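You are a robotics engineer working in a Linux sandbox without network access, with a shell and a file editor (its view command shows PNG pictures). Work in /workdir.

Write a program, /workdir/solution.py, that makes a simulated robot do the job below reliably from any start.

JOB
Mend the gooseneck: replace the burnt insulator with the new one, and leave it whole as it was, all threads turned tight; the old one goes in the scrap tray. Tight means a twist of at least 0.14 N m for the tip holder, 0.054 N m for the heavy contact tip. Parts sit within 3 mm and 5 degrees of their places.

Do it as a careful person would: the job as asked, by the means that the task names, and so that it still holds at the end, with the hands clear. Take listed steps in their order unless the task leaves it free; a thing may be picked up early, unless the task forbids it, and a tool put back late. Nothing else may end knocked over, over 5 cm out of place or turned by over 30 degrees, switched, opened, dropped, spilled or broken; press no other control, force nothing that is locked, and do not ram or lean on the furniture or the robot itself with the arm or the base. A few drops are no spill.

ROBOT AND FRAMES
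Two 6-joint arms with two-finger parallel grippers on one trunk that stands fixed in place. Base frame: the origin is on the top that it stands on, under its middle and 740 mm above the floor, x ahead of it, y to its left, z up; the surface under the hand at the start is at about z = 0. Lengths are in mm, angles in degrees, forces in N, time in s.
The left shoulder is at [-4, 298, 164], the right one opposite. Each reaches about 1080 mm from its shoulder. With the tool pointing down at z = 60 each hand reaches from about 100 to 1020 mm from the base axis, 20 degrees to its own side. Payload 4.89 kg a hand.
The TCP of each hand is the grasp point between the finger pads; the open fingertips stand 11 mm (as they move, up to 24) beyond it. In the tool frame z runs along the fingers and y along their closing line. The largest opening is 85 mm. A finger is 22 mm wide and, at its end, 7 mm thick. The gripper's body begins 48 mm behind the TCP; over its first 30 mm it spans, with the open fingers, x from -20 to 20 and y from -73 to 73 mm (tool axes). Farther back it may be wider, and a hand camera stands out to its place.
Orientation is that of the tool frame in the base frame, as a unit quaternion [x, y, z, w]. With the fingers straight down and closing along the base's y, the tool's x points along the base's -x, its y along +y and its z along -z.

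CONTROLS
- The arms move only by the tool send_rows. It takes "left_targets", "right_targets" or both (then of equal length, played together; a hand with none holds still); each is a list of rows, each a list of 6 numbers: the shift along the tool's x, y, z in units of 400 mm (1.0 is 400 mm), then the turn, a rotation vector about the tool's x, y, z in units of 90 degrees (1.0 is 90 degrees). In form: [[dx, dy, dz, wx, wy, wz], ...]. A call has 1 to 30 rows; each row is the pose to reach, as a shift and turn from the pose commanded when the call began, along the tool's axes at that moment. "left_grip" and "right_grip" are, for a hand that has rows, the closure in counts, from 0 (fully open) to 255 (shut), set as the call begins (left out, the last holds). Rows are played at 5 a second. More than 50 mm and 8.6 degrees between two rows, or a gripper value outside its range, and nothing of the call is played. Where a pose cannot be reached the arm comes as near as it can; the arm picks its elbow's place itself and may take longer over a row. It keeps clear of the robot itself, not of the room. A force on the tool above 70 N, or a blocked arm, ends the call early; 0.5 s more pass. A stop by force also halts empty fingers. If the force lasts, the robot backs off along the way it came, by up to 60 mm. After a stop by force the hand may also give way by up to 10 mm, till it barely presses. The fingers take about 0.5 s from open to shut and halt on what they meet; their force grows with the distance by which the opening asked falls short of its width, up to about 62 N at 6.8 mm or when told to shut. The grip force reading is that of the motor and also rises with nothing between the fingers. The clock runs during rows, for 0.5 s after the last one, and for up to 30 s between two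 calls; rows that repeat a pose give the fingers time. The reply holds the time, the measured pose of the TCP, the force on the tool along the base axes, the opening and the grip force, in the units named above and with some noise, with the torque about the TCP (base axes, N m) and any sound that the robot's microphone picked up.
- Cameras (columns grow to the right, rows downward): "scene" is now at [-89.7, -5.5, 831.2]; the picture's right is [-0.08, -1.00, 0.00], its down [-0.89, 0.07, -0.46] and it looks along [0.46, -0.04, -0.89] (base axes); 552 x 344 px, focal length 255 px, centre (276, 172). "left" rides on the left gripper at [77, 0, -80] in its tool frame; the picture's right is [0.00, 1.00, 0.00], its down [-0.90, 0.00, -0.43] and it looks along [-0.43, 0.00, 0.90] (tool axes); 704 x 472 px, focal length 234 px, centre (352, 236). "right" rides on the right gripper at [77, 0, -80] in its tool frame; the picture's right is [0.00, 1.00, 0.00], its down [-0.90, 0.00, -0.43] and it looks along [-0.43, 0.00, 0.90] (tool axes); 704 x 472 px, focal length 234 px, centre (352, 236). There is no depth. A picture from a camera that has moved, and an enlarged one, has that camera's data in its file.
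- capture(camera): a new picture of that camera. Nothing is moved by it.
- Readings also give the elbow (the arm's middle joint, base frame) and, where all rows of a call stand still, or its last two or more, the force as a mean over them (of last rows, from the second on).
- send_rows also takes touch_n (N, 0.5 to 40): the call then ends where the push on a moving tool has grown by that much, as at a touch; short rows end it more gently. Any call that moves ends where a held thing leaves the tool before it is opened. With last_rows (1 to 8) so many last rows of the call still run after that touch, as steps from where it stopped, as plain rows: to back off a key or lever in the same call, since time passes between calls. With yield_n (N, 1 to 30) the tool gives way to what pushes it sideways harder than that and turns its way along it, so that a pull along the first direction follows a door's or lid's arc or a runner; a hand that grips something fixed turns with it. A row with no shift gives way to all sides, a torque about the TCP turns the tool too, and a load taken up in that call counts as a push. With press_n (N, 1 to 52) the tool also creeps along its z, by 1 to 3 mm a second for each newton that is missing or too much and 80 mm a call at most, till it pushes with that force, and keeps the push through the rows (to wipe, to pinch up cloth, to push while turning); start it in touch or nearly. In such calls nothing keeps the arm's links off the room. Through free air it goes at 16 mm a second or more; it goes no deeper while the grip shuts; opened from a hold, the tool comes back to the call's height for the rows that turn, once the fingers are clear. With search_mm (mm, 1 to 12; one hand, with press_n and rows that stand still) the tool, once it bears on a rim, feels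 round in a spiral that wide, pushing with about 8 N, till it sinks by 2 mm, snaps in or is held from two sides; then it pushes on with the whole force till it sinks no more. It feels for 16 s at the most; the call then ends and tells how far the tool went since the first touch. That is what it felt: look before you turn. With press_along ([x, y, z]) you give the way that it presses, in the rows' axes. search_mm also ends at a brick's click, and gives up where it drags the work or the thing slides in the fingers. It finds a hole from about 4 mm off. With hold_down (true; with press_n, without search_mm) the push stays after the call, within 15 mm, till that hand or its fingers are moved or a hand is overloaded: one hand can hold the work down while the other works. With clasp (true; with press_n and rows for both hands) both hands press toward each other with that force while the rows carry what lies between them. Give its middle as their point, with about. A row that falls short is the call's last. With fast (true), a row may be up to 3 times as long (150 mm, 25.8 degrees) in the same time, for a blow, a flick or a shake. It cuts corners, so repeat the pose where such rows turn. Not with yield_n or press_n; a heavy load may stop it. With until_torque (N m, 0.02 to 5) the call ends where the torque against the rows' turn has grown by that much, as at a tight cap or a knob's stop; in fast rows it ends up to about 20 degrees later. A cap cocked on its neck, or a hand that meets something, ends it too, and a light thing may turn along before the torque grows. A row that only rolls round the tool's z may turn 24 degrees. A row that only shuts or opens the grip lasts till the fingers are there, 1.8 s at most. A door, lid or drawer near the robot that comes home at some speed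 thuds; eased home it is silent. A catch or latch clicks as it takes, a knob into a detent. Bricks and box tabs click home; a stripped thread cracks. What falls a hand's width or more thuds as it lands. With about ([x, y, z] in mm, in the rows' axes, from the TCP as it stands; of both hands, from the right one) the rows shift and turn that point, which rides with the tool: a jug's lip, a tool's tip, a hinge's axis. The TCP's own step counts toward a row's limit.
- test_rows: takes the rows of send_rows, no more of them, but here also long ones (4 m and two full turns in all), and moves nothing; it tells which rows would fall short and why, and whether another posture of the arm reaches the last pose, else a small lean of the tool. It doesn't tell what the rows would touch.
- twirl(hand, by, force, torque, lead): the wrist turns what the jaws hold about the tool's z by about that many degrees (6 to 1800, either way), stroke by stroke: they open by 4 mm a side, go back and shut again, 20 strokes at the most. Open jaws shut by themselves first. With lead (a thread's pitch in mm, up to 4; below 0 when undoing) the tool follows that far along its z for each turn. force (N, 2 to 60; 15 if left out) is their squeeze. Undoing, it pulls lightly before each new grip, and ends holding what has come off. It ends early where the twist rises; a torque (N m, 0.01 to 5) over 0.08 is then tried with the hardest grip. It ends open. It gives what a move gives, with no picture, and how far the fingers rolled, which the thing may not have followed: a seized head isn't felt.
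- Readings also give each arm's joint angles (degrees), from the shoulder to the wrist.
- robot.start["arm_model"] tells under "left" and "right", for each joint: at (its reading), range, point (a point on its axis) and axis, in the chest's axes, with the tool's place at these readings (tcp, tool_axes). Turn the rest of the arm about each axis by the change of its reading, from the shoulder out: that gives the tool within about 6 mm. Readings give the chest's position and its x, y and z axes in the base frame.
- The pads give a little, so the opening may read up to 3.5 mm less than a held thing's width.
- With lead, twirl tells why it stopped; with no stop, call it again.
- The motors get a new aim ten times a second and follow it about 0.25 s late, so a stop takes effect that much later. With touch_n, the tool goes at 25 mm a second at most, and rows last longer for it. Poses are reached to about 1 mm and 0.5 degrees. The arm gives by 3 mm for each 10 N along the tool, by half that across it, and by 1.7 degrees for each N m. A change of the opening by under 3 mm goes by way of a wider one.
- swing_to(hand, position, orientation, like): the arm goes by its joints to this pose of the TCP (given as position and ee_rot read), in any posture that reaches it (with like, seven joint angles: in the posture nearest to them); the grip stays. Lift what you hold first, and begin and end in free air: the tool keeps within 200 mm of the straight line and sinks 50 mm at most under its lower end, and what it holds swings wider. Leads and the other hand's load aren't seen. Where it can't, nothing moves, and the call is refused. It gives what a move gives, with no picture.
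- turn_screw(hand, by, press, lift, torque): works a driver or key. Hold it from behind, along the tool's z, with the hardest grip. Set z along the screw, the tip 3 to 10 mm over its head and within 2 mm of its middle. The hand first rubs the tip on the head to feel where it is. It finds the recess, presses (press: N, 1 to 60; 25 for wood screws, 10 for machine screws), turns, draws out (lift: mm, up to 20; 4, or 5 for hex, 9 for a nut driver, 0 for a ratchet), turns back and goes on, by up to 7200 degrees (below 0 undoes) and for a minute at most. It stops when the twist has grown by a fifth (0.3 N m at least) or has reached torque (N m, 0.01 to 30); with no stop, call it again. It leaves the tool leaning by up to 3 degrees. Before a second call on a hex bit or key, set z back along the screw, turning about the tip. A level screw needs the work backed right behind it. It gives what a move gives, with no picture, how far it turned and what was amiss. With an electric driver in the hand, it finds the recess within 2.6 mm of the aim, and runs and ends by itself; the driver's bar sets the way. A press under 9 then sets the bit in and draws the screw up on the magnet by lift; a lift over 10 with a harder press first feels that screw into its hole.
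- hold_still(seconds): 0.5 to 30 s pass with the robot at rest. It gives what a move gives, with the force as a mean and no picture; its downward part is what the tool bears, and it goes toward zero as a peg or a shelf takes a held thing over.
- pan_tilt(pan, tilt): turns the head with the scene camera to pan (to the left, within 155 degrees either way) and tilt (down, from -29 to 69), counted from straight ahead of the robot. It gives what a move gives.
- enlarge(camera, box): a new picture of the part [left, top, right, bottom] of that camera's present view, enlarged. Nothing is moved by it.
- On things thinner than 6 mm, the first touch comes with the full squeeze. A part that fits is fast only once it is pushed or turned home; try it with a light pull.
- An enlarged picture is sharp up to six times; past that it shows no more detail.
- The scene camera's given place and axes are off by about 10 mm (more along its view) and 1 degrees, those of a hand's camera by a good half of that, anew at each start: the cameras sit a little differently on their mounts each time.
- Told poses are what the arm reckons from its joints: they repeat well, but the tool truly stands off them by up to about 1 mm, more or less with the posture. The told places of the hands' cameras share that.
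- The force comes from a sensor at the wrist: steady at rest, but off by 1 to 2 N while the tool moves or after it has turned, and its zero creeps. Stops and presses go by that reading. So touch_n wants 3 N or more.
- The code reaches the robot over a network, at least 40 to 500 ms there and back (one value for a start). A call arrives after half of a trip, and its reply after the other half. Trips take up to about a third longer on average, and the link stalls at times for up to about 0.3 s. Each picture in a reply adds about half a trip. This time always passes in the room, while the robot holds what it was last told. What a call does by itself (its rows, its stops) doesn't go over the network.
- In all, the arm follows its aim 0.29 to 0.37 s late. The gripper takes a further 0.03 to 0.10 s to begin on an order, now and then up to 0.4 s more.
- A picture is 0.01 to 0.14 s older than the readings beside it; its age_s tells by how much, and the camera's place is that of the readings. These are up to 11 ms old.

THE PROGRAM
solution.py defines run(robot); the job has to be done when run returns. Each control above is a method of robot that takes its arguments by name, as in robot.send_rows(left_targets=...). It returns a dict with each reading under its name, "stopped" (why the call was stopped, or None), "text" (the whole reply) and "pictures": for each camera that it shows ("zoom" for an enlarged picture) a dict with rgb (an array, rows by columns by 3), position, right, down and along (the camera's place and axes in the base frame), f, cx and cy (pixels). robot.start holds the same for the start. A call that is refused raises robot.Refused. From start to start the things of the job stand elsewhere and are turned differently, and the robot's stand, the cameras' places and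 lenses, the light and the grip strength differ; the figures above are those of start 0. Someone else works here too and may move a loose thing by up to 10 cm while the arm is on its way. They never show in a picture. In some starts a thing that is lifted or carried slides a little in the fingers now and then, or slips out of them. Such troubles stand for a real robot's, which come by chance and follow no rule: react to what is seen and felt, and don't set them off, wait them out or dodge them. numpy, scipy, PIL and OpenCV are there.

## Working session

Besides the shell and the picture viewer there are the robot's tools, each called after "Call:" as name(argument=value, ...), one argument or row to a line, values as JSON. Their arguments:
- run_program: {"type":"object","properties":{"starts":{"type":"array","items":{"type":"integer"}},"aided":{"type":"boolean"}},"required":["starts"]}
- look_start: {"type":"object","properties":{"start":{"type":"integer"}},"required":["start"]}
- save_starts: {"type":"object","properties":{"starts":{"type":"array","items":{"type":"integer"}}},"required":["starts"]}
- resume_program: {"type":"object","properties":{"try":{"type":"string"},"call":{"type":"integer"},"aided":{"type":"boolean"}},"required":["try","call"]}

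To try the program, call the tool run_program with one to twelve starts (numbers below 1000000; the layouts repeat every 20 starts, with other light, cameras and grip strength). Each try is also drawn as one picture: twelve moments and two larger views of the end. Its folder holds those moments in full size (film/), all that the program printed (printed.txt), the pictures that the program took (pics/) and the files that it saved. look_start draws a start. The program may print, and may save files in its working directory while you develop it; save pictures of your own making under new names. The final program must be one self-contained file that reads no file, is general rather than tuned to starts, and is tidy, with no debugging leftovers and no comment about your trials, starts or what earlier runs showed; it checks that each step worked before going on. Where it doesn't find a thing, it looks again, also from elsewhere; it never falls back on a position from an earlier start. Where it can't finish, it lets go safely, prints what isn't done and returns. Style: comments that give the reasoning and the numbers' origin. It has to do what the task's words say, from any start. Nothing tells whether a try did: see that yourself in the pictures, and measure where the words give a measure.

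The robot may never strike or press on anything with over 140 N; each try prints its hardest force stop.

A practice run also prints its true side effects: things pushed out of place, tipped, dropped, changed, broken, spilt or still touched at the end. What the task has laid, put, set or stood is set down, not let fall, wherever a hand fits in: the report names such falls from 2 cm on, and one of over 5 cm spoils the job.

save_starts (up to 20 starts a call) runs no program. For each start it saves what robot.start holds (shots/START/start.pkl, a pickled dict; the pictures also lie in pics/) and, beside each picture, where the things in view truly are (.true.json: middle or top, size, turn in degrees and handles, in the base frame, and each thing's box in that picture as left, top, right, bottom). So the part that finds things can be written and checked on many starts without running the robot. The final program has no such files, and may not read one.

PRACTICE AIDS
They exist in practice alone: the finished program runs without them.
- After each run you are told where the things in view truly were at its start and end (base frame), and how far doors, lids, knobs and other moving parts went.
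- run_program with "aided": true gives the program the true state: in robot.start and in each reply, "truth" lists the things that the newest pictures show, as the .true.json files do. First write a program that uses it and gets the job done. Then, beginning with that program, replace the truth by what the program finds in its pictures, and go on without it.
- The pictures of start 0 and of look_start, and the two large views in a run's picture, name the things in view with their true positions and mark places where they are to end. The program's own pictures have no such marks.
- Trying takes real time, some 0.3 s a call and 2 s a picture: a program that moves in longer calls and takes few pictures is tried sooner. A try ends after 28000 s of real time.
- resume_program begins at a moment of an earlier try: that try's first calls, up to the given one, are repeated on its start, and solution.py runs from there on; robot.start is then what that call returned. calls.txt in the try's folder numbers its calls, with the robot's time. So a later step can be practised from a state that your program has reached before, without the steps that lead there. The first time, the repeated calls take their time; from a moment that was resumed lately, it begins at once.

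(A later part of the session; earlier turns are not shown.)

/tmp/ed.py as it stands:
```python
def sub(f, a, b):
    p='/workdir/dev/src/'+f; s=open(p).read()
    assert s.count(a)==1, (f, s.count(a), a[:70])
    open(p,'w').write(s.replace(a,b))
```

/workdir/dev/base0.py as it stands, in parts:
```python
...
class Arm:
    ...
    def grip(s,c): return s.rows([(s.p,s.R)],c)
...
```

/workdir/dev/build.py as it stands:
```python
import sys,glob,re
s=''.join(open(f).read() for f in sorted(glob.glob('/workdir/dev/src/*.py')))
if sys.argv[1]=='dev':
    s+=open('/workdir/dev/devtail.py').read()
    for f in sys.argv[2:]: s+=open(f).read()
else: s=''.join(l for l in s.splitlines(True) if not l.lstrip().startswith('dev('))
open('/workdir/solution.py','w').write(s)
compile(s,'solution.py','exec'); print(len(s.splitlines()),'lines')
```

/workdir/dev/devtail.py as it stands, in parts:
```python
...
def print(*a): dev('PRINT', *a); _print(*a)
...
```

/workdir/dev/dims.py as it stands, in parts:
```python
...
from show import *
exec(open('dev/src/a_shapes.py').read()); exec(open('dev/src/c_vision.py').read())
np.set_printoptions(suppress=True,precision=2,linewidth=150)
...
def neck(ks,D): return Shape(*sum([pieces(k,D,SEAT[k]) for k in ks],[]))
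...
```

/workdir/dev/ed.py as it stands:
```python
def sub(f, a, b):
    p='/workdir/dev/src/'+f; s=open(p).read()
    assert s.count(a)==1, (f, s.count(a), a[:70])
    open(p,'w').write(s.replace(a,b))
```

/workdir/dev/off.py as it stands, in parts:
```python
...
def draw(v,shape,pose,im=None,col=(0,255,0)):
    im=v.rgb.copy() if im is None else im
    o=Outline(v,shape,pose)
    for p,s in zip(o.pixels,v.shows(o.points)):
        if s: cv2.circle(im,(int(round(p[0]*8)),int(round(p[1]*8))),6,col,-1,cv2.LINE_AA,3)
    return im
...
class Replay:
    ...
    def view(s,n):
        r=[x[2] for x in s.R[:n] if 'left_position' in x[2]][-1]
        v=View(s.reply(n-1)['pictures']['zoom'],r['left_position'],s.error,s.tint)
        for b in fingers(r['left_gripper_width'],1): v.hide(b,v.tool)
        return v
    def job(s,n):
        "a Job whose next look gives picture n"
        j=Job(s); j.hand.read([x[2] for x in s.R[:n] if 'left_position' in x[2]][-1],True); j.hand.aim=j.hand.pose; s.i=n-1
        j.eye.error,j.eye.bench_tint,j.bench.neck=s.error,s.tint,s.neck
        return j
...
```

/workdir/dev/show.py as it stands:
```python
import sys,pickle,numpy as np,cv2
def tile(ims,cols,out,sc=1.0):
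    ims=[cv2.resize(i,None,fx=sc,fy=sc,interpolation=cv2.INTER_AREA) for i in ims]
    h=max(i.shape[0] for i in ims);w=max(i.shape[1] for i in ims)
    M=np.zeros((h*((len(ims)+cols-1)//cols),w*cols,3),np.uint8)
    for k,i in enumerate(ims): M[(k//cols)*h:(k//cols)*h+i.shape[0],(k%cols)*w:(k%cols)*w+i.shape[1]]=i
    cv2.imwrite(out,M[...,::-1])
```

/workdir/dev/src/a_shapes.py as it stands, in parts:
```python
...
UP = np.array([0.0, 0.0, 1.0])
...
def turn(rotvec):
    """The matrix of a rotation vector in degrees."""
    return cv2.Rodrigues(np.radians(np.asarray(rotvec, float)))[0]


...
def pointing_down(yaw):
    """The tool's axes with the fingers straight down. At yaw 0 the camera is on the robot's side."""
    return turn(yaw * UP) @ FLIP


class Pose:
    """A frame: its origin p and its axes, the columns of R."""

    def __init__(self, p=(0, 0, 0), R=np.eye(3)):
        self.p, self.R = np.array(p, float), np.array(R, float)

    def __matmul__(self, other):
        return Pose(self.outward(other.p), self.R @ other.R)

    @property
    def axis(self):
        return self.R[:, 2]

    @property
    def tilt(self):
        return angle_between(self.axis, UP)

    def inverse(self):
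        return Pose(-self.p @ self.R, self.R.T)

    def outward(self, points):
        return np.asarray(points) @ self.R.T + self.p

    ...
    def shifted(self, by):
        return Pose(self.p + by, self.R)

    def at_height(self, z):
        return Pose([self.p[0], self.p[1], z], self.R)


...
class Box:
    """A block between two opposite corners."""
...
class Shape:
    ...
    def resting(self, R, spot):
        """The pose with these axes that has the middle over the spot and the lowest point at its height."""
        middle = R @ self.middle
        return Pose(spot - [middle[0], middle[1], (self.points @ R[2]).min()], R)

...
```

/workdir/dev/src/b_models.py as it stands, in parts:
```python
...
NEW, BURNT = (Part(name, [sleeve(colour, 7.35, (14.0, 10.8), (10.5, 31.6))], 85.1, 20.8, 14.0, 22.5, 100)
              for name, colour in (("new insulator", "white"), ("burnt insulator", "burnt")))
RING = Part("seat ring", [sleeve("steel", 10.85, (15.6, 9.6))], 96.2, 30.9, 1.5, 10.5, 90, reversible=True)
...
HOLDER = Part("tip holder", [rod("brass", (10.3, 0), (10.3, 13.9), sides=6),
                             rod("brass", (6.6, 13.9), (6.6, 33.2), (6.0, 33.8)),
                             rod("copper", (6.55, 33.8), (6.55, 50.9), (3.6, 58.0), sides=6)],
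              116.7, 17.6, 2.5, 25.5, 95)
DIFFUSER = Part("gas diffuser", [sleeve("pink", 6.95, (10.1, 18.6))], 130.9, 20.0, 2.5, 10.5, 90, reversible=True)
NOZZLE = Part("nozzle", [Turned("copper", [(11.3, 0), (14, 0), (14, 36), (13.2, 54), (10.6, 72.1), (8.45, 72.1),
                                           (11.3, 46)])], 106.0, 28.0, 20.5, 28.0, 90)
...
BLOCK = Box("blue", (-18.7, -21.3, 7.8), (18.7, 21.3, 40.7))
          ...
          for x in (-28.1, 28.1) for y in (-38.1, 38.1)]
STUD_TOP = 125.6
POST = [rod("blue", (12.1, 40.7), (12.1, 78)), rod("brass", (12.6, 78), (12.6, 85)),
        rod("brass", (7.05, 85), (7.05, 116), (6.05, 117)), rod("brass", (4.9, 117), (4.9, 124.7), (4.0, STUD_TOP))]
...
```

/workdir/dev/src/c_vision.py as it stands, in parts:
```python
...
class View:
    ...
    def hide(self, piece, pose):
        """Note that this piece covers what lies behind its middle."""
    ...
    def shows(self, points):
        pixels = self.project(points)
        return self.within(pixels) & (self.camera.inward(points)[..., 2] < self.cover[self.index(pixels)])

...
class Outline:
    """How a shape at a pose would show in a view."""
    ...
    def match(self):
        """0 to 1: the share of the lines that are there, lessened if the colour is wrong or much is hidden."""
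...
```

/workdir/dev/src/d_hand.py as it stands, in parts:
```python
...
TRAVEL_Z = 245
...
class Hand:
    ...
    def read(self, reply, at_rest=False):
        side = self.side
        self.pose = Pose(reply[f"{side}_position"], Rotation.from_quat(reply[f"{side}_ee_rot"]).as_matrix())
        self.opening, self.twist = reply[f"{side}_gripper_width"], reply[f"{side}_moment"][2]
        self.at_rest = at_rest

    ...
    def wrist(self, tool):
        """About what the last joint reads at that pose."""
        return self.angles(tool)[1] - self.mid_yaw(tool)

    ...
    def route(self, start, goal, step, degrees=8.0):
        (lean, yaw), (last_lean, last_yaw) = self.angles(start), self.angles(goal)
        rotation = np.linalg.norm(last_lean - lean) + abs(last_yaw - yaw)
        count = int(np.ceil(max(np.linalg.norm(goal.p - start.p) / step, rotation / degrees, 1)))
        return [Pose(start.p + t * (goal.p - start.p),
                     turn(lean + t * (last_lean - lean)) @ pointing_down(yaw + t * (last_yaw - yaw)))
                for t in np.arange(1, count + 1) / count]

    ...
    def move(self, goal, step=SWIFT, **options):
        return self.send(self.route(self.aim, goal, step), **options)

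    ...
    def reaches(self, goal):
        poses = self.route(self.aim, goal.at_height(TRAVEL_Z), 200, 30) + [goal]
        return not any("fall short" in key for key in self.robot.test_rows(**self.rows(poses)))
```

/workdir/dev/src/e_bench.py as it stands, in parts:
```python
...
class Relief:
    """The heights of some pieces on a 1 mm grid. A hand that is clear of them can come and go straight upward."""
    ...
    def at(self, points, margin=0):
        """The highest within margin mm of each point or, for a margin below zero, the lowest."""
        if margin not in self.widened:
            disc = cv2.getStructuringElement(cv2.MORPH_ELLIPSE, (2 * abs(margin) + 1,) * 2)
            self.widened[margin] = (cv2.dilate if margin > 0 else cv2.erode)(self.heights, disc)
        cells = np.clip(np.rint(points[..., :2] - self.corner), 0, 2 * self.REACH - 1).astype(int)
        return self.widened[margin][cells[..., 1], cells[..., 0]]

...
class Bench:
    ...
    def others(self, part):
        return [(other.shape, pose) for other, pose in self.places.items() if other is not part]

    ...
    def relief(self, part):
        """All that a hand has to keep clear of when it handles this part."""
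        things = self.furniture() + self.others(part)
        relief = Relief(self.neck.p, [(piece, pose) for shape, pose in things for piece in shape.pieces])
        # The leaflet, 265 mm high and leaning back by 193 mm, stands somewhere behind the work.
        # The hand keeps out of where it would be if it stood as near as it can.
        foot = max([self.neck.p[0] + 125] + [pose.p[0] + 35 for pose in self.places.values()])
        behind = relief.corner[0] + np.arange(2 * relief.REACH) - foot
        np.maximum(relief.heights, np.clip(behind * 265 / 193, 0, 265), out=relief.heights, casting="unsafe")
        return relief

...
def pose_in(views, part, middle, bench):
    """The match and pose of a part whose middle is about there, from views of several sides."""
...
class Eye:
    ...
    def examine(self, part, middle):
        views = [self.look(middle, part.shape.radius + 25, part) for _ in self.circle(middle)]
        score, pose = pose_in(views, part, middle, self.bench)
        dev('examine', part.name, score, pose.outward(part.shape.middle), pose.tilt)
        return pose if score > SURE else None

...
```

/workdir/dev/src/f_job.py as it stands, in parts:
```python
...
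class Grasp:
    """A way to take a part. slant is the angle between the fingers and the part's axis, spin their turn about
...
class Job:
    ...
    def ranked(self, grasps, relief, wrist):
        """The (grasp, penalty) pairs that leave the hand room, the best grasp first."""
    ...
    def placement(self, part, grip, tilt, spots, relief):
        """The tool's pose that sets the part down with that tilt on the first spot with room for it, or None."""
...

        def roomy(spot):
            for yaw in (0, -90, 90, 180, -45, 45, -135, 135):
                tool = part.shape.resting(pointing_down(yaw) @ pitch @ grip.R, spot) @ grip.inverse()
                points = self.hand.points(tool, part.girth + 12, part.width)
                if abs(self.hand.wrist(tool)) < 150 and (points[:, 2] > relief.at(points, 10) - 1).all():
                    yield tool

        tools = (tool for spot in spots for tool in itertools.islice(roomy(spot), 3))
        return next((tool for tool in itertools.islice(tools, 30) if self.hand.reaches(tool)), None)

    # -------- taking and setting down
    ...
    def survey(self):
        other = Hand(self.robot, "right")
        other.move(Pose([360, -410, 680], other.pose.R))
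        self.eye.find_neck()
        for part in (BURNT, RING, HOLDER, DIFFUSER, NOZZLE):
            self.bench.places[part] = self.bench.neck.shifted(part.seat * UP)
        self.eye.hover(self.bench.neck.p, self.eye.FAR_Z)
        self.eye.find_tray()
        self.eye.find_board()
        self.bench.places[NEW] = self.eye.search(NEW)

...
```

```bash
cd /workdir && cat > dev/t4.py <<'E'
exec(open('/workdir/dev/off.py').read())
r=Replay('014_start12'); j=r.job(347); b=j.bench
b.tray=Pose([300,40,0],turn(90*UP)); b.board=Pose([325,-250,0])
j.hand.reaches=lambda t:True
for part in (NEW,RING,HOLDER,DIFFUSER,NOZZLE):
    b.places={}
    pose=part.shape.resting(turn(180*UP)@turn([part.lying,0,0]),np.array([150,-100,0.])); b.places[part]=pose
    tilt=0
    relief=b.relief(part)
    level = np.degrees(np.arctan2(pose.R[2, 1], pose.R[2, 0]))
    grasps = [(Grasp(part, pose, level + spin, side * slant, part.waist, beyond, 8),
               max(abs(slant - pose.tilt), abs(slant - tilt)) / 30 - beyond / 3,beyond)
              for spin in range(0, 360, 180) for side in (1, -1) for beyond in (6, 4, 2, 0)
              for slant in range(30, 160, 5) if max(abs(slant - pose.tilt), abs(slant - tilt)) <= 65]
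    for g,_,bb in grasps: g.b=bb
    free=[np.array([150,-100,0.])]
    rk=j.ranked([g[:2] for g in grasps],relief,0); print(part.name,len(rk),len(grasps))
    for g in rk:
        t=time.time(); p=j.placement(part,g.grip,0,free,relief)
        if p: print('  ',g.slant,g.b,round(180-g.tool.tilt),'cam',round(g.tool.R[2,0],1),round(j.hand.wrist(g.tool)),round(180-p.tilt),round(time.time()-t,3))
E
python dev/t4.py
```

```text
new insulator 16 112
   65 4 35 cam -0.6 -35 65 0.005
   60 2 40 cam -0.6 -37 60 0.002
   65 2 35 cam -0.6 -35 65 0.002
   60 0 40 cam -0.6 -37 60 0.002
   -45 0 55 cam 0.8 138 45 0.001
   65 0 35 cam -0.6 -35 65 0.002
   -40 0 60 cam 0.9 136 40 0.001
seat ring 46 128
   50 6 40 cam -0.6 -37 50 0.005
   55 6 35 cam -0.6 -35 55 0.002
   -40 6 50 cam 0.8 140 40 0.001
   60 6 30 cam -0.5 -33 60 0.002
   65 6 25 cam -0.4 -31 65 0.002
   50 4 40 cam -0.6 -37 50 0.002
   55 4 35 cam -0.6 -35 55 0.002
   -40 4 50 cam 0.8 140 40 0.001
   60 4 30 cam -0.5 -33 60 0.002
   -35 4 55 cam 0.8 138 35 0.001
   65 4 25 cam -0.4 -31 65 0.002
   -30 4 60 cam 0.9 136 30 0.001
   50 2 40 cam -0.6 -37 50 0.002
   55 2 35 cam -0.6 -35 55 0.001
   -40 2 50 cam 0.8 140 40 0.001
   60 2 30 cam -0.5 -33 60 0.001
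   -35 2 55 cam 0.8 138 35 0.001
   65 2 25 cam -0.4 -31 65 0.002
   -30 2 60 cam 0.9 136 30 0.001
   50 0 40 cam -0.6 -37 50 0.002
   55 0 35 cam -0.6 -35 55 0.002
   -40 0 50 cam 0.8 140 40 0.001
   60 0 30 cam -0.5 -33 60 0.002
   -35 0 55 cam 0.8 138 35 0.001
   65 0 25 cam -0.4 -31 65 0.001
   -30 0 60 cam 0.9 136 30 0.001
tip holder 4 128
   60 0 35 cam -0.6 -34 60 0.004
   65 0 30 cam -0.5 -32 65 0.002
gas diffuser 21 128
   65 4 25 cam -0.4 -31 65 0.005
   50 2 40 cam -0.6 -36 50 0.002
   55 2 35 cam -0.6 -34 55 0.002
   60 2 30 cam -0.5 -33 60 0.001
   65 2 25 cam -0.4 -31 65 0.001
   50 0 40 cam -0.6 -36 50 0.001
   55 0 35 cam -0.6 -34 55 0.001
   -40 0 50 cam 0.8 140 40 0.001
   60 0 30 cam -0.5 -33 60 0.001
   -35 0 55 cam 0.8 138 35 0.001
   65 0 25 cam -0.4 -31 65 0.001
nozzle 40 128
   55 6 35 cam -0.6 -34 55 0.004
   60 6 30 cam -0.5 -32 60 0.002
   65 6 25 cam -0.4 -30 65 0.002
   50 4 40 cam -0.6 -35 50 0.002
   -45 4 45 cam 0.7 143 45 0.001
   55 4 35 cam -0.6 -34 55 0.001
   -40 4 50 cam 0.8 141 40 0.001
   -50 4 40 cam 0.6 145 50 0.001
   60 4 30 cam -0.5 -32 60 0.002
   65 4 25 cam -0.4 -30 65 0.002
   50 2 40 cam -0.6 -35 50 0.002
   -45 2 45 cam 0.7 143 45 0.001
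   55 2 35 cam -0.6 -34 55 0.002
   -40 2 50 cam 0.8 141 40 0.001
   -50 2 40 cam 0.6 145 50 0.001
   60 2 30 cam -0.5 -32 60 0.002
   -35 2 55 cam 0.8 140 35 0.001
   65 2 25 cam -0.4 -30 65 0.002
   -30 2 60 cam 0.9 138 30 0.001
   50 0 40 cam -0.6 -35 50 0.002
   -45 0 45 cam 0.7 143 45 0.001
   55 0 35 cam -0.6 -34 55 0.002
   -40 0 50 cam 0.8 141 40 0.001
   -50 0 40 cam 0.6 145 50 0.001
   60 0 30 cam -0.5 -32 60 0.002
   -35 0 55 cam 0.8 140 35 0.001
   65 0 25 cam -0.4 -30 65 0.002
   -30 0 60 cam 0.9 138 30 0.001
```

```bash
cd /workdir && python - <<'E'
exec(open('/workdir/dev/ed.py').read())
sub('f_job.py','''        other.move(Pose([360, -410, 680], other.pose.R))
''','''        other.move(Pose(other.base + [70, 190, 700], pointing_down(30)))
''')
sub('d_hand.py','''        poses = self.route(self.aim, goal.at_height(TRAVEL_Z), 200, 30) + [goal]
''','''        above = goal.at_height(TRAVEL_Z)
        poses = self.route(self.aim, above, 200, 30) + self.route(above, goal, 40)
''')
sub('f_job.py','''        level = np.degrees(np.arctan2(pose.R[2, 1], pose.R[2, 0]))
        grasps = ((Grasp(part, pose, level + spin, side''','''        grasps = ((Grasp(part, pose, pose.upper_side + spin, side''')
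sub('a_shapes.py','''    def inverse(self):''','''    @property
    def upper_side(self):
        """The angle about the axis, from x, of the side that is highest."""
        return np.degrees(np.arctan2(self.R[2, 1], self.R[2, 0]))

    def inverse(self):''')
sub('f_job.py','''        def roomy(spot):
            for yaw in (0, -90, 90, 180, -45, 45, -135, 135):
                tool = part.shape.resting(pointing_down(yaw) @ pitch @ grip.R, spot) @ grip.inverse()
                points = self.hand.points(tool, part.girth + 12, part.width)
                if abs(self.hand.wrist(tool)) < 150 and (points[:, 2] > relief.at(points, 10) - 1).all():
                    yield tool

        tools = (tool for spot in spots for tool in itertools.islice(roomy(spot), 3))
        return next((tool for tool in itertools.islice(tools, 30) if self.hand.reaches(tool)), None)
''','''        def fits(tool):
            points = self.hand.points(tool, part.girth + 12, part.width)
            return abs(self.hand.wrist(tool)) < 150 and (points[:, 2] > relief.at(points, 10) - 1).all()

        def roomy(spot):
            for yaw in (0, -90, 90, 180, -45, 45, -135, 135):
                pose = part.shape.resting(pointing_down(yaw) @ pitch @ grip.R, spot)
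                tools = [pose @ grip.inverse()]
                if tilt:
                    # A part is laid down only to be stood up later, so there has to be room for that grasp too.
                    tools.append(Grasp(part, pose, pose.upper_side, 60, part.waist, 0, 8).tool)
                if all(map(fits, tools)):
                    yield tools

        options = itertools.islice((tools for spot in spots for tools in itertools.islice(roomy(spot), 3)), 30)
        return next((tools[0] for tools in options if all(map(self.hand.reaches, tools))), None)
''')
E
python dev/build.py dev; cat dev/t3.py; cat > dev/t5.py <<'E'
exec(open('/workdir/dev/off.py').read())
r=Replay('014_start2'); j=r.job(38); b=j.bench
b.tray=Pose([250,40,0],turn(90*UP)); b.board=Pose([275,-250,0])
for part in (BURNT, RING, HOLDER, DIFFUSER, NOZZLE): b.places[part]=b.neck.shifted(part.seat*UP)
ns=[i+1 for i in r.files if 28<=i<38]; vs=[r.view(n) for n in ns]
for v in vs:
    for piece in (BLOCK,*POST): v.hide(piece,b.neck)
    for sh,p in b.others(NEW):
        for piece in sh.pieces: v.hide(piece,p)
s,p=pose_in(vs,NEW,np.array([261.87,-64.38,23.6]),b)
print(s,[Outline(v,NEW.shape,p).match() for v in vs])
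tile([draw(v,NEW.shape,p) for v in vs],3,'pics/a.png',0.7)
E
python dev/t5.py
```

```text
1502 lines
exec(open('dev/off.py').read())
CAL=pickle.load(open('dev/cal.pkl','rb'))
for st in CAL:
  L=load(st); n=CAL[st]; N=neckpos(L)+[n[6],n[7],0]; E=Pose(n[:3],turn(n[3:6]))
  tint=View(L[2]['pic'],L[2]['p'],E,None).bench
  def V(j,e=E): return View(L[j]['pic'],L[j]['p'],e,tint)
  B=Bench(); B.neck=Pose(N); t=time.time()
  print(st,'plate',[(round(s,2),p.p-N) for s,p in slabs(V(2,Pose()),FOOT,'blue')])
  s,B.tray=best_of(slabs(V(2),TRAY,'red')); s2,B.board=best_of(slabs(V(1),BOARD,'dark')); dev(' tray',s,B.tray.p-N,'board',s2,B.board and B.board.p-N,time.time()-t)
  for p in (BURNT,RING,HOLDER,DIFFUSER,NOZZLE): B.places[p]=B.neck.shifted(p.seat*UP)
  tr=[t for l in L for t in l['truth'] if t['name']=='new insulator'][0]
  def H(v):
    for pc in (BLOCK,*POST): v.hide(pc,B.neck)
    for s,p in B.others(NEW):
        for pc in s.pieces: v.hide(pc,p)
    return v
  for j in (1,2):
    t=time.time(); f=sightings(H(V(j)),NEW,B); print('  ',round(time.time()-t,1),[(round(s,2),int(np.linalg.norm(p.outward(NEW.shape.middle)-tr['centre'])),int(p.tilt)) for s,p in f])
  t=time.time(); s,p=pose_in([H(V(j)) for j in (3,5,7)],NEW,np.array(tr['centre'])+[3,-3,0],B); dev('   exam',s,p.outward(NEW.shape.middle)-tr['centre'],p.tilt,tr['tilt'],time.time()-t)
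0.5254848657237114 [0.0, 0.7583737394366301, 0.8180808577345041]
```

View /workdir/pics/a.png

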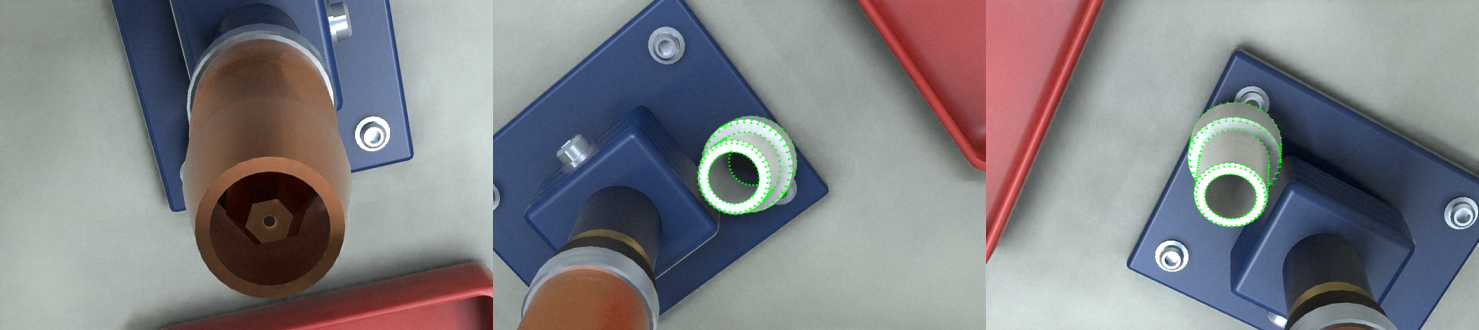

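```bash
cd /workdir && python - <<'E'
exec(open('/workdir/dev/ed.py').read())
sub('e_bench.py','''        score, pose = pose_in(views, part, middle, self.bench)
''','''        score, pose = pose_in([view for view in views if view.shows(middle)] or views, part, middle, self.bench)
''')
sub('b_models.py','''STUD_TOP = 125.6
''','''CLAMP_SCREW = Box("steel", (-27, -5.5, 19), (-18.7, 5.5, 31))
STUD_TOP = 125.6
''')
sub('e_bench.py','''        relief = Relief(self.neck.p, [(piece, pose) for shape, pose in things for piece in shape.pieces])
''','''        pieces = [(piece, pose) for shape, pose in things for piece in shape.pieces]
        relief = Relief(self.neck.p, pieces + [(CLAMP_SCREW, self.neck)])
''')
E
python dev/build.py dev
```

```text
1504 lines
```

Call:
run_program(
  starts=[0,1,5,12,17,19],
  aided=true,
)

```text
start 0: the program ran to its end; ended at 645 s after 397 calls; force stops 0; side effects: none; picture: runs/015_start0/film.png
truly, at the start (base frame, mm): new insulator middle [387.0, -167.0, 16.0], turned -149.0 degrees; nozzle seat ring middle [300.0, -100.0, 101.0], turned -90.0 degrees; heavy contact tip middle [300.0, -100.0, 159.0], turned -90.0 degrees; long nozzle middle [300.0, -100.0, 142.0], turned -90.0 degrees; burnt insulator middle [300.0, -100.0, 101.0], turned -90.0 degrees; neck scrap top [300.0, 40.0, 4.0], turned -90.0 degrees; leaflet middle [593.0, -201.0, 133.0], turned -98.0 degrees; knurled nut middle [500.0, 195.0, 8.0], turned -90.0 degrees; rubber spacer middle [445.0, 195.0, 6.0], turned -90.0 degrees; scrap tray middle [300.0, 40.0, 13.0], turned -90.0 degrees
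truly, at the end (base frame, mm): new insulator middle [300.0, -100.0, 101.0], turned 160.0 degrees; nozzle seat ring middle [300.0, -101.0, 101.0], turned -103.0 degrees; heavy contact tip middle [300.0, -100.0, 159.0], turned 23.0 degrees; long nozzle middle [300.0, -100.0, 142.0], turned -92.0 degrees; burnt insulator middle [300.0, 39.0, 20.0], turned -90.0 degrees; neck scrap top [300.0, 40.0, 4.0], turned -90.0 degrees; scrap tray middle [300.0, 40.0, 13.0], turned -90.0 degrees; parts board middle [325.0, -250.0, 7.0], turned -90.0 degrees; leaflet middle [593.0, -201.0, 133.0], turned -98.0 degrees
The gooseneck is mended and the burnt insulator is in the scrap tray.

start 1: the program ran to its end; ended at 523 s after 385 calls; force stops 0; side effects: none; picture: runs/015_start1/film.png
truly, at the start (base frame, mm): new insulator middle [234.0, -246.0, 29.0], turned 125.0 degrees; nozzle seat ring middle [300.0, -50.0, 101.0], turned -90.0 degrees; heavy contact tip middle [300.0, -50.0, 159.0], turned -90.0 degrees; long nozzle middle [300.0, -50.0, 142.0], turned -90.0 degrees; neck scrap top [300.0, 90.0, 4.0], turned -90.0 degrees; leaflet middle [584.0, -34.0, 133.0], turned -82.0 degrees; scrap tray middle [300.0, 90.0, 13.0], turned -90.0 degrees
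truly, at the end (base frame, mm): new insulator middle [300.0, -50.0, 101.0], turned 141.0 degrees; nozzle seat ring middle [300.0, -49.0, 101.0], turned -100.0 degrees; heavy contact tip middle [300.0, -50.0, 159.0], turned -102.0 degrees; long nozzle middle [300.0, -50.0, 142.0], turned -88.0 degrees; burnt insulator middle [300.0, 88.0, 20.0], turned -90.0 degrees; neck scrap top [300.0, 90.0, 4.0], turned -90.0 degrees; scrap tray middle [300.0, 90.0, 13.0], turned -90.0 degrees; parts board middle [286.0, -205.0, 7.0], turned -90.0 degrees; leaflet middle [584.0, -34.0, 133.0], turned -82.0 degrees
The gooseneck is mended and the burnt insulator is in the scrap tray.

start 5: the program ran to its end; ended at 778 s after 573 calls; force stops 0; side effects: none; picture: runs/015_start5/film.png
truly, at the start (base frame, mm): new insulator middle [303.0, -9.0, 24.0], turned -96.0 degrees; nozzle seat ring middle [300.0, -50.0, 101.0], turned -90.0 degrees; heavy contact tip middle [300.0, -50.0, 159.0], turned -90.0 degrees; long nozzle middle [300.0, -50.0, 142.0], turned -90.0 degrees; burnt insulator middle [300.0, -50.0, 101.0], turned -90.0 degrees; neck scrap top [300.0, 90.0, 4.0], turned -90.0 degrees; leaflet middle [552.0, -163.0, 133.0], turned -92.0 degrees; knurled nut middle [500.0, 245.0, 8.0], turned -90.0 degrees; rubber spacer middle [445.0, 245.0, 6.0], turned -90.0 degrees; knurled nut middle [500.0, 300.0, 8.0], turned -90.0 degrees; parts board middle [325.0, -200.0, 7.0], turned -90.0 degrees; rubber spacer middle [445.0, 300.0, 6.0], turned -90.0 degrees; knurled nut middle [500.0, 355.0, 8.0], turned -90.0 degrees; rubber spacer middle [445.0, 355.0, 6.0], turned -90.0 degrees; knurled nut middle [500.0, 410.0, 8.0], turned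 -90.0 degrees
truly, at the end (base frame, mm): new insulator middle [301.0, -50.0, 101.0], turned -4.0 degrees; nozzle seat ring middle [301.0, -50.0, 101.0], turned 162.0 degrees; tip holder middle [300.0, -50.0, 138.0], turned 165.0 degrees; heavy contact tip middle [300.0, -50.0, 164.0], turned 165.0 degrees; long nozzle middle [380.0, -170.0, 49.0], turned -90.0 degrees; burnt insulator middle [300.0, 89.0, 20.0], turned -90.0 degrees; neck scrap top [300.0, 90.0, 4.0], turned -90.0 degrees; scrap tray middle [300.0, 90.0, 13.0], turned -90.0 degrees; parts board middle [325.0, -200.0, 7.0], turned -90.0 degrees; leaflet middle [552.0, -163.0, 133.0], turned -92.0 degrees; rubber spacer middle [445.0, 245.0, 6.0], turned -90.0 degrees; knurled nut middle [500.0, 245.0, 8.0], turned -90.0 degrees; fan guard middle [315.0, 325.0, 9.0], turned -90.0 degrees; rubber spacer middle [445.0, 300.0, 6.0], turned -90.0 degrees
Setback: the new insulator is not where it was
Setback: the tip holder binds before it is down
Setback: the tip holder binds before it is down
Setback: the tip holder binds before it is down
Setback: the tip holder binds before it is down
Setback: the tip holder binds before it is down
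Setback: the tip holder binds before it is down
Setback: the tip holder binds before it is down
Setback: the tip holder binds before it is down
Stopped: one step went wrong again and again. Not done: put on the tip holder; tighten the contact tip; put on the gas diffuser; put on the nozzle; look the work over

start 12: the program ran to its end; ended at 321 s after 519 calls; force stops 0; side effects: neck insulator is still touched; picture: runs/015_start12/film.png
truly, at the start (base frame, mm): new insulator middle [264.0, -179.0, 13.0], turned -174.0 degrees; long nozzle middle [300.0, -100.0, 142.0], turned -90.0 degrees; neck scrap top [300.0, 40.0, 4.0], turned -90.0 degrees; knurled nut middle [500.0, 195.0, 8.0], turned -90.0 degrees; leaflet middle [607.0, -190.0, 133.0], turned -93.0 degrees; rubber spacer middle [445.0, 195.0, 6.0], turned -90.0 degrees; knurled nut middle [500.0, 250.0, 8.0], turned -90.0 degrees; rubber spacer middle [445.0, 250.0, 6.0], turned -90.0 degrees; knurled nut middle [500.0, 305.0, 8.0], turned -90.0 degrees; rubber spacer middle [445.0, 305.0, 6.0], turned -90.0 degrees; scrap tray middle [300.0, 40.0, 13.0], turned -90.0 degrees; knurled nut middle [500.0, 360.0, 8.0], turned -90.0 degrees
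truly, at the end (base frame, mm): new insulator middle [264.0, -180.0, 227.0], turned -175.0 degrees; nozzle seat ring middle [391.0, -30.0, 5.0], turned -90.0 degrees; gas diffuser middle [200.0, -250.0, 23.0], turned -90.0 degrees; long nozzle middle [270.0, -250.0, 49.0], turned -90.0 degrees; burnt insulator middle [301.0, 38.0, 20.0], turned -90.0 degrees; neck scrap top [300.0, 40.0, 4.0], turned -90.0 degrees; parts board middle [222.0, -281.0, 7.0], turned -88.0 degrees; scrap tray middle [300.0, 40.0, 13.0], turned -90.0 degrees; leaflet middle [607.0, -190.0, 133.0], turned -93.0 degrees
Setback: there is no room to set the new insulator down
Setback: there is no room to set the new insulator down
Setback: there is no room to set the new insulator down
Setback: there is no room to set the new insulator down
Setback: there is no room to set the new insulator down
Setback: there is no room to set the new insulator down
Setback: there is no room to set the new insulator down
Setback: there is no room to set the new insulator down
Stopped: one step went wrong again and again. Not done: put on the new insulator; put on the seat ring; put on the tip holder; tighten the contact tip; put on the gas diffuser; put on the nozzle; look the work over
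Setback: there is no room to set the new insulator down
Setback: there is no room to set the new insulator down
Setback: there is no room to set the new insulator down
Setback: there is no room to set the new insulator down
Setback: there is no room to set the new insulator down
Setback: there is no room to set the new insulator down
Setback: there is no room to set the new insulator down
Setback: there is no room to set the new insulator down
The hand could not be cleared.

start 17: the program ran to its end; ended at 219 s after 130 calls; force stops 0; side effects: none; picture: runs/015_start17/film.png
truly, at the start (base frame, mm): new insulator middle [278.0, -139.0, 24.0], turned 51.0 degrees; long nozzle middle [250.0, -100.0, 142.0], turned -90.0 degrees; neck scrap top [250.0, 40.0, 4.0], turned -90.0 degrees; leaflet middle [526.0, -95.0, 133.0], turned -100.0 degrees; knurled nut middle [450.0, 195.0, 8.0], turned -90.0 degrees; knurled nut middle [450.0, 250.0, 8.0], turned -90.0 degrees; rubber spacer middle [395.0, 195.0, 6.0], turned -90.0 degrees; rubber spacer middle [395.0, 250.0, 6.0], turned -90.0 degrees; knurled nut middle [450.0, 305.0, 8.0], turned -90.0 degrees; rubber spacer middle [395.0, 305.0, 6.0], turned -90.0 degrees
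truly, at the end (base frame, mm): new insulator middle [278.0, -139.0, 24.0], turned 51.0 degrees; long nozzle middle [250.0, -100.0, 142.0], turned -90.0 degrees; neck scrap top [250.0, 40.0, 4.0], turned -90.0 degrees; parts board middle [275.0, -250.0, 7.0], turned -90.0 degrees; leaflet middle [526.0, -95.0, 133.0], turned -100.0 degrees
Setback: left hand out of reach, approached as far as the arm can
Setback: right hand out of reach, approached as far as the arm can
Setback: right hand out of reach, approached as far as the arm can
Setback: right hand out of reach, approached as far as the arm can
Setback: right hand out of reach, approached as far as the arm can
Setback: right hand out of reach, approached as far as the arm can
Setback: right hand out of reach, approached as far as the arm can
Setback: right hand out of reach, approached as far as the arm can
Stopped: one step went wrong again and again. Not done: find the gooseneck, the tray and the new insulator; take off the nozzle; take off the gas diffuser; take off the tip holder; take off the seat ring; put the burnt insulator in the scrap tray; put on the new insulator; put on the seat ring; put on the tip holder; tighten the contact tip; put on the gas diffuser; put on the nozzle; look the work over

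start 19: the program ran to its end; ended at 547 s after 386 calls; force stops 0; side effects: none; picture: runs/015_start19/film.png
truly, at the start (base frame, mm): new insulator middle [331.0, -174.0, 13.0], turned 70.0 degrees; nozzle seat ring middle [250.0, -100.0, 101.0], turned -90.0 degrees; long nozzle middle [250.0, -100.0, 142.0], turned -90.0 degrees; burnt insulator middle [250.0, -100.0, 101.0], turned -90.0 degrees; neck scrap top [250.0, 40.0, 4.0], turned -90.0 degrees; leaflet middle [545.0, -181.0, 133.0], turned -92.0 degrees
truly, at the end (base frame, mm): new insulator middle [331.0, -174.0, 13.0], turned 70.0 degrees; nozzle seat ring middle [341.0, -30.0, 5.0], turned -79.0 degrees; gas diffuser middle [260.0, -220.0, 23.0], turned -79.0 degrees; tip holder middle [220.0, -280.0, 30.0], turned -30.0 degrees; long nozzle middle [330.0, -250.0, 49.0], turned -80.0 degrees; burnt insulator middle [250.0, 40.0, 20.0], turned -79.0 degrees; neck scrap top [250.0, 40.0, 4.0], turned -90.0 degrees; parts board middle [275.0, -250.0, 7.0], turned -90.0 degrees; leaflet middle [545.0, -181.0, 133.0], turned -92.0 degrees; scrap tray middle [250.0, 40.0, 13.0], turned -90.0 degrees; rubber spacer middle [395.0, 195.0, 6.0], turned -90.0 degrees
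Setback: there is no room to take the new insulator
Setback: there is no room to take the new insulator
Setback: there is no room to take the new insulator
Setback: there is no room to take the new insulator
Setback: there is no room to take the new insulator
Setback: there is no room to take the new insulator
Setback: there is no room to take the new insulator
Setback: there is no room to take the new insulator
Stopped: one step went wrong again and again. Not done: put on the new insulator; put on the seat ring; put on the tip holder; tighten the contact tip; put on the gas diffuser; put on the nozzle; look the work over
```

```bash
cd /workdir; cut -c1-200 runs/015_start5/log.txt | sed -n '/STEP put on the new/,$p' | head -50; echo; cut -c1-200 runs/015_start17/log.txt | head -30
```

```text
[203 278s] STEP put on the new insulator
[208 283s] confirm new insulator 0.87 [-0.15 -0.19  0.  ]   T[303.0, -9.0, 24.0] 0
[213 289s] confirm new insulator 0.03 [-6.92  6.15  0.  ]   T[303.0, -9.0, 24.0] 0
[213 289s] PRINT Setback: the new insulator is not where it was
[220 299s] on_neck new insulator 0.10 [ 0.   -0.03 82.09]   T[303.0, -9.0, 24.0] 0
[224 303s] flat red 0.73 [300.09  90.09   0.  ]
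[225 303s] flat dark 0.93 [ 325.01 -200.54    0.  ]
[229 305s] lead new insulator 0.89 [302.94  -9.34  23.6 ] 0.33   T[303.0, -9.0, 24.0] 0
[239 320s] examine new insulator 0.85 [302.77  -9.34  23.6 ] 0.00   T[303.0, -9.0, 24.0] 0
[246 328s] confirm new insulator 0.85 [ 0.03 -0.18  0.  ]   T[303.0, -9.0, 24.0] 0
[251 333s] confirm new insulator 0.82 [-0.32  0.29  0.  ]   T[303.0, -9.0, 24.0] 0
[253 336s] closed new insulator 20.80 [ 0.83  0.64 -0.01] -46.01 0 36.80 [-0.    0.   46.31]
[259 345s] in_hand new insulator 0.83 0.83 [ 0.13 -0.01 -0.32  0.15] [ 0.45 -0.01 -0.93  0.  ]   T[300.0, -50.0, 167.0] 0
[262 349s] entry new insulator [ 0.23 -0.61  1.92] [-0.07  0.44  0.05]
[263 354s] peck new insulator 0.12 [ 0.33  0.09 85.22]
[269 360s] on_neck new insulator 0.83 [-0.    0.02 85.94]   T[300.0, -50.0, 101.0] 0
[269 360s] STEP put on the seat ring
[274 365s] confirm seat ring 0.91 [ 0.08 -0.04  0.  ]   T[350.0, -230.0, 18.0] 0
[279 370s] confirm seat ring 0.92 [-0.01  0.15  0.  ]   T[350.0, -230.0, 18.0] 0
[281 374s] closed seat ring 30.40 [-0.24 -0.31 -0.57] 75.15 0 46.90 [-0.    0.   25.17]
[287 382s] in_hand seat ring 0.85 0.85 [-0.04 -0.02 -0.32  0.4 ] [ 0.01 -0.03 -0.42  0.68]   T[300.0, -50.0, 155.0] 0
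[290 386s] entry seat ring [0.66 0.02 2.22] [ 0.02  0.18 -0.26]
[291 390s] peck seat ring 0.22 [ 1.06 -0.28 96.42]
[297 396s] on_neck seat ring 0.80 [-0.04 -0.04 98.1 ]   T[301.0, -50.0, 101.0] 0
[297 396s] STEP put on the tip holder
[302 401s] confirm tip holder 0.76 [ 0.22 -0.13  0.  ]   T[270.0, -230.0, 30.0] 0
[307 408s] confirm tip holder 0.85 [-0.03  0.13  0.  ]   T[270.0, -230.0, 30.0] 0
[309 411s] closed tip holder 17.60 [-0.26  0.14  0.37] 60.72 0 33.60 [-0.    0.   26.92]
[315 419s] in_hand tip holder 0.84 0.84 [ 0.02 -0.08 -0.21  0.24] [ 0.   -0.07  0.05  0.63]   T[300.0, -50.0, 167.0] 0
[318 423s] entry tip holder [-0.31 -0.86  2.21] [0.01 0.45 0.06]
[319 425s] peck tip holder 4.71 [ -0.05   0.04 121.41]
[320 427s] seated 4.41 0.08 55.85
[320 427s] PRINT Setback: the tip holder binds before it is down
[328 435s] on_neck tip holder 0.82 [  0.05   0.01 120.92]   T[300.0, -50.0, 138.0] 0
[332 443s] confirm tip holder 0.90 [-0.13  0.1   0.  ]   T[300.0, -50.0, 138.0] 0
[337 450s] confirm tip holder 0.90 [0.03 0.1  0.  ]   T[300.0, -50.0, 138.0] 0
[339 453s] closed tip holder 17.60 [-0.27 -0.23 -0.24] -124.09 0 33.60 [-0.    0.   26.92]
[340 454s] pull 0 0.00 [-0.26 -0.06 -2.92]
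[343 460s] pull 1 3.00 [-0.06 -0.06  1.01]
[350 469s] in_hand tip holder 0.85 0.85 [-0.03  0.01 -0.17  0.18] [-0.18  0.02  0.31  0.73]   T[300.0, -50.0, 167.0] 0
[353 473s] entry tip holder [-0.29 -0.19  2.29] [ 0.64  0.5  -0.08]
[354 474s] peck tip holder 4.59 [ -0.26   0.03 121.29]
[355 476s] seated 4.39 0.44 54.98
[355 476s] PRINT Setback: the tip holder binds before it is down
[363 485s] on_neck tip holder 0.81 [  0.03  -0.07 120.52]   T[300.0, -50.0, 138.0] 0
[367 493s] confirm tip holder 0.87 [-0.08 -0.11  0.  ]   T[300.0, -50.0, 138.0] 0
[372 500s] confirm tip holder 0.89 [-0.19  0.32  0.  ]   T[300.0, -50.0, 138.0] 0
[374 503s] closed tip holder 17.60 [ 0.11  0.14 -0.23] -125.02 0 33.60 [-0.    0.   26.92]
[375 504s] pull 0 0.00 [ 0.43  0.32 -2.5 ]
[378 509s] pull 1 2.60 [ 0.43  0.22 -0.26]

[0 0s] STEP find the gooseneck, the tray and the new insulator
[19 24s] cal [-4.08  1.46 -8.79  0.29  0.04  0.35 -4.51 -2.3  -0.35] [ 250.98 -100.27    0.  ] [0.62 0.7  0.79 0.79 0.71 0.73 0.56 0.74]
[23 35s] flat red 0.72 [251.24  40.5    0.  ]
[24 35s] flat dark 0.95 [ 276.17 -250.61    0.  ]
[28 38s] lead new insulator 0.53 [308.97 238.71  12.9 ] 98.08   T[278.0, -139.0, 24.0] 0
[38 57s] examine new insulator 0.48 [308.31 247.7   -8.03] 106.91   T[278.0, -139.0, 24.0] 0
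[38 57s] lead new insulator 0.48 [309.15 237.67  12.9 ] 98.55   T[278.0, -139.0, 24.0] 0
[38 57s] lead new insulator 0.41 [290.8  225.16  12.9 ] 95.04   T[278.0, -139.0, 24.0] 0
[43 66s] lead new insulator 0.91 [ 278.59 -139.56   23.6 ] 0.61   T[278.0, -139.0, 24.0] 0
[44 66s] lead new insulator 0.91 [ 278.5  -139.49   23.6 ] 0.63   T[278.0, -139.0, 24.0] 0
[44 66s] lead new insulator 0.48 [328.35   2.47  12.9 ] 98.58   T[278.0, -139.0, 24.0] 0
[48 79s] lead new insulator 0.89 [ 278.92 -139.24   23.6 ] 0.30   T[278.0, -139.0, 24.0] 0
[48 79s] lead new insulator 0.71 [ 443.94 -290.62   12.9 ] 97.34   T[278.0, -139.0, 24.0] 0
[58 96s] examine new insulator 0.28 [ 446.1  -286.1     9.99] 95.86   T[278.0, -139.0, 24.0] 0
[58 96s] lead new insulator 0.71 [ 447.96 -290.54   12.9 ] 97.08   T[278.0, -139.0, 24.0] 0
[63 107s] lead new insulator 0.66 [217.05 248.08  12.9 ] 104.34   T[278.0, -139.0, 24.0] 0
[73 125s] examine new insulator 0.41 [223.06 245.56  -8.37] 95.27   T[278.0, -139.0, 24.0] 0
[73 125s] lead new insulator 0.65 [232.35 528.73  12.9 ] 101.46   T[278.0, -139.0, 24.0] 0
[74 125s] lead new insulator 0.63 [274.87 563.64  12.9 ] 103.45   T[278.0, -139.0, 24.0] 0
[85 146s] examine new insulator 0.10 [269.22 563.51  32.34] 100.65   T[278.0, -139.0, 24.0] 0
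[90 156s] lead new insulator 0.69 [ -9.97 -29.75  12.9 ] 102.14   T[278.0, -139.0, 24.0] 0
[91 156s] lead new insulator 0.61 [-10.71 -31.11  12.9 ] 98.50   T[278.0, -139.0, 24.0] 0
[91 156s] lead new insulator 0.61 [-10.71 -31.11  12.9 ] 98.50   T[278.0, -139.0, 24.0] 0
[95 168s] lead new insulator 0.77 [ 280.27 -138.46   23.6 ] 175.53   T[278.0, -139.0, 24.0] 0
[95 168s] lead new insulator 0.68 [445.49  28.52  12.9 ] 102.15   T[278.0, -139.0, 24.0] 0
[105 185s] examine new insulator 0.34 [460.25  25.32  12.37] 95.70   T[278.0, -139.0, 24.0] 0
[105 185s] lead new insulator 0.49 [277.82 -18.08  12.9 ] 101.93   T[278.0, -139.0, 24.0] 0
[107 191s] PRINT Setback: left hand out of reach, approached as far as the arm can
[110 195s] PRINT Setback: right hand out of reach, approached as far as the arm can
[113 199s] PRINT Setback: right hand out of reach, approached as far as the arm can
```

```bash
cd /workdir && for s in 0 1; do cut -c1-160 runs/015_start$s/log.txt | sed -n '/STEP put on the tip/,/STEP put on the gas/p'; done; cut -c1-200 runs/015_start12/log.txt | sed -n '/STEP put on the new/,$p' | head -6;  cut -c1-200 runs/015_start19/log.txt | sed -n '/STEP put on the new/,$p' | head -12
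```

```text
[259 412s] STEP put on the tip holder
[264 417s] confirm tip holder 0.76 [0.51 0.11 0.  ]   T[270.0, -280.0, 30.0] 0
[269 426s] confirm tip holder 0.86 [-0.32  0.18  0.  ]   T[270.0, -280.0, 30.0] 0
[271 429s] closed tip holder 17.60 [-1.05 -0.4   0.17] 62.86 0 33.60 [-0.    0.   26.92]
[277 439s] in_hand tip holder 0.84 0.84 [ 0.44 -0.04  0.01  0.31] [ 0.63 -0.01  0.37  1.37]   T[300.0, -101.0, 168.0] 0
[280 444s] entry tip holder [-0.22 -0.41  1.49] [ 0.16 -0.15  0.32]
[281 446s] peck tip holder 8.49 [ -0.12  -0.31 125.19]
[283 449s] peck tip holder 7.89 [  0.58  -0.21 124.59]
[285 452s] peck tip holder 8.69 [ -0.72   0.09 125.39]
[287 455s] peck tip holder 4.19 [ -0.02   0.29 120.89]
[288 460s] stroke 3.49 [0.64 0.34 0.25] 17.60
[292 470s] stroke 2.59 [0.24 0.34 0.31] 17.60
[296 480s] stroke 1.69 [0.24 0.33 0.36] 17.60
[300 491s] stroke 0.79 [0.44 0.43 0.41] 17.60
[304 500s] seated 0.29 -0.15 -10.71
[305 501s] tighten 0.14 -11.40
[306 502s] tighten 0.21 -13.13
[307 504s] tighten 0.32 -14.94
[311 509s] drift [ 0.7  -0.15  0.  ] [ 0.09 -0.08 -1.01]
[314 513s] on_neck tip holder 0.83 [  0.11   0.09 116.9 ]   T[300.0, -100.0, 134.0] 0
[314 513s] STEP tighten the contact tip
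[317 516s] confirm tip holder 0.85 [0.07 0.13 0.  ]   T[300.0, -100.0, 134.0] 0
[324 528s] tip 11.30 0.01
[325 529s] tighten 0.06 105.12
[326 530s] tighten 0.13 104.61
[328 533s] STEP put on the gas diffuser
[259 344s] STEP put on the tip holder
[264 348s] confirm tip holder 0.81 [ 0.05 -0.13  0.  ]   T[300.0, -229.0, 30.0] 0
[269 356s] confirm tip holder 0.84 [0.04 0.03 0.  ]   T[300.0, -229.0, 30.0] 0
[271 358s] closed tip holder 17.70 [ 0.09  0.79 -0.12] 88.20 0 33.60 [-0.    0.   26.92]
[277 366s] in_hand tip holder 0.84 0.84 [ 0.06 -0.23 -0.21  0.12] [ 0.24 -0.22 -0.44  0.06]   T[299.0, -50.0, 168.0] 0
[280 370s] entry tip holder [0.05 0.64 2.01] [ 0.75 -0.26  0.27]
[281 372s] peck tip holder 4.61 [  0.68  -0.3  121.31]
[282 376s] stroke 3.61 [-1.15 -1.14 -0.05] 17.70
[286 385s] stroke 2.81 [-1.75 -1.45  0.11] 17.70
[290 395s] stroke 1.51 [-1.85 -1.45 -0.24] 17.70
[294 404s] stroke 0.81 [-1.95 -1.35  0.01] 17.70
[298 413s] seated 0.41 -0.82 -22.28
[299 414s] tighten -0.16 -22.44
[300 415s] tighten 0.16 -24.00
[301 416s] tighten 0.35 -25.47
[305 420s] drift [-0.22  0.05  0.2 ] [ 0.03 -0.17 -1.67]
[308 424s] on_neck tip holder 0.80 [  0.14   0.02 117.34]   T[300.0, -50.0, 134.0] 0
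[308 424s] STEP tighten the contact tip
[311 426s] confirm tip holder 0.87 [ 0.39 -0.09  0.  ]   T[300.0, -50.0, 134.0] 0
[318 436s] tip 11.10 0.01
[319 436s] tighten 0.15 95.94
[321 439s] STEP put on the gas diffuser
[203 265s] STEP put on the new insulator
[212 273s] confirm new insulator 0.82 [-0.18  0.29  0.  ]   T[264.0, -179.0, 13.0] 100
[217 279s] confirm new insulator 0.74 [-0.2  -0.49  0.  ]   T[264.0, -179.0, 13.0] 100
[219 281s] closed new insulator 20.30 [-0.02  0.11  0.99] 151.06 -95 36.00 [21.89  0.   16.37]
[254 285s] PRINT Setback: there is no room to set the new insulator down
[255 289s] PRINT Setback: there is no room to set the new insulator down
[203 287s] STEP put on the new insulator
[203 287s] PRINT Setback: there is no room to take the new insulator
[208 295s] on_neck new insulator 0.12 [ 0.01 -0.01 82.59]   T[331.0, -174.0, 13.0] 100
[212 299s] flat red 0.70 [249.93  40.84   0.  ]
[213 299s] flat dark 0.90 [ 275.53 -250.17    0.  ]
[217 302s] lead new insulator 0.83 [ 332.47 -174.45   12.9 ] 99.02   T[331.0, -174.0, 13.0] 100
[227 317s] examine new insulator 0.86 [ 331.6 -174.3   13.4] 100.70   T[331.0, -174.0, 13.0] 100
[227 317s] PRINT Setback: there is no room to take the new insulator
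[234 332s] on_neck new insulator 0.12 [-0.06 -0.02 82.41]   T[331.0, -174.0, 13.0] 100
[238 335s] flat red 0.73 [249.9   40.57   0.  ]
[239 335s] flat dark 0.90 [ 275.5  -250.36    0.  ]
[243 338s] lead new insulator 0.85 [ 332.34 -174.82   12.9 ] 98.59   T[331.0, -174.0, 13.0] 100
```

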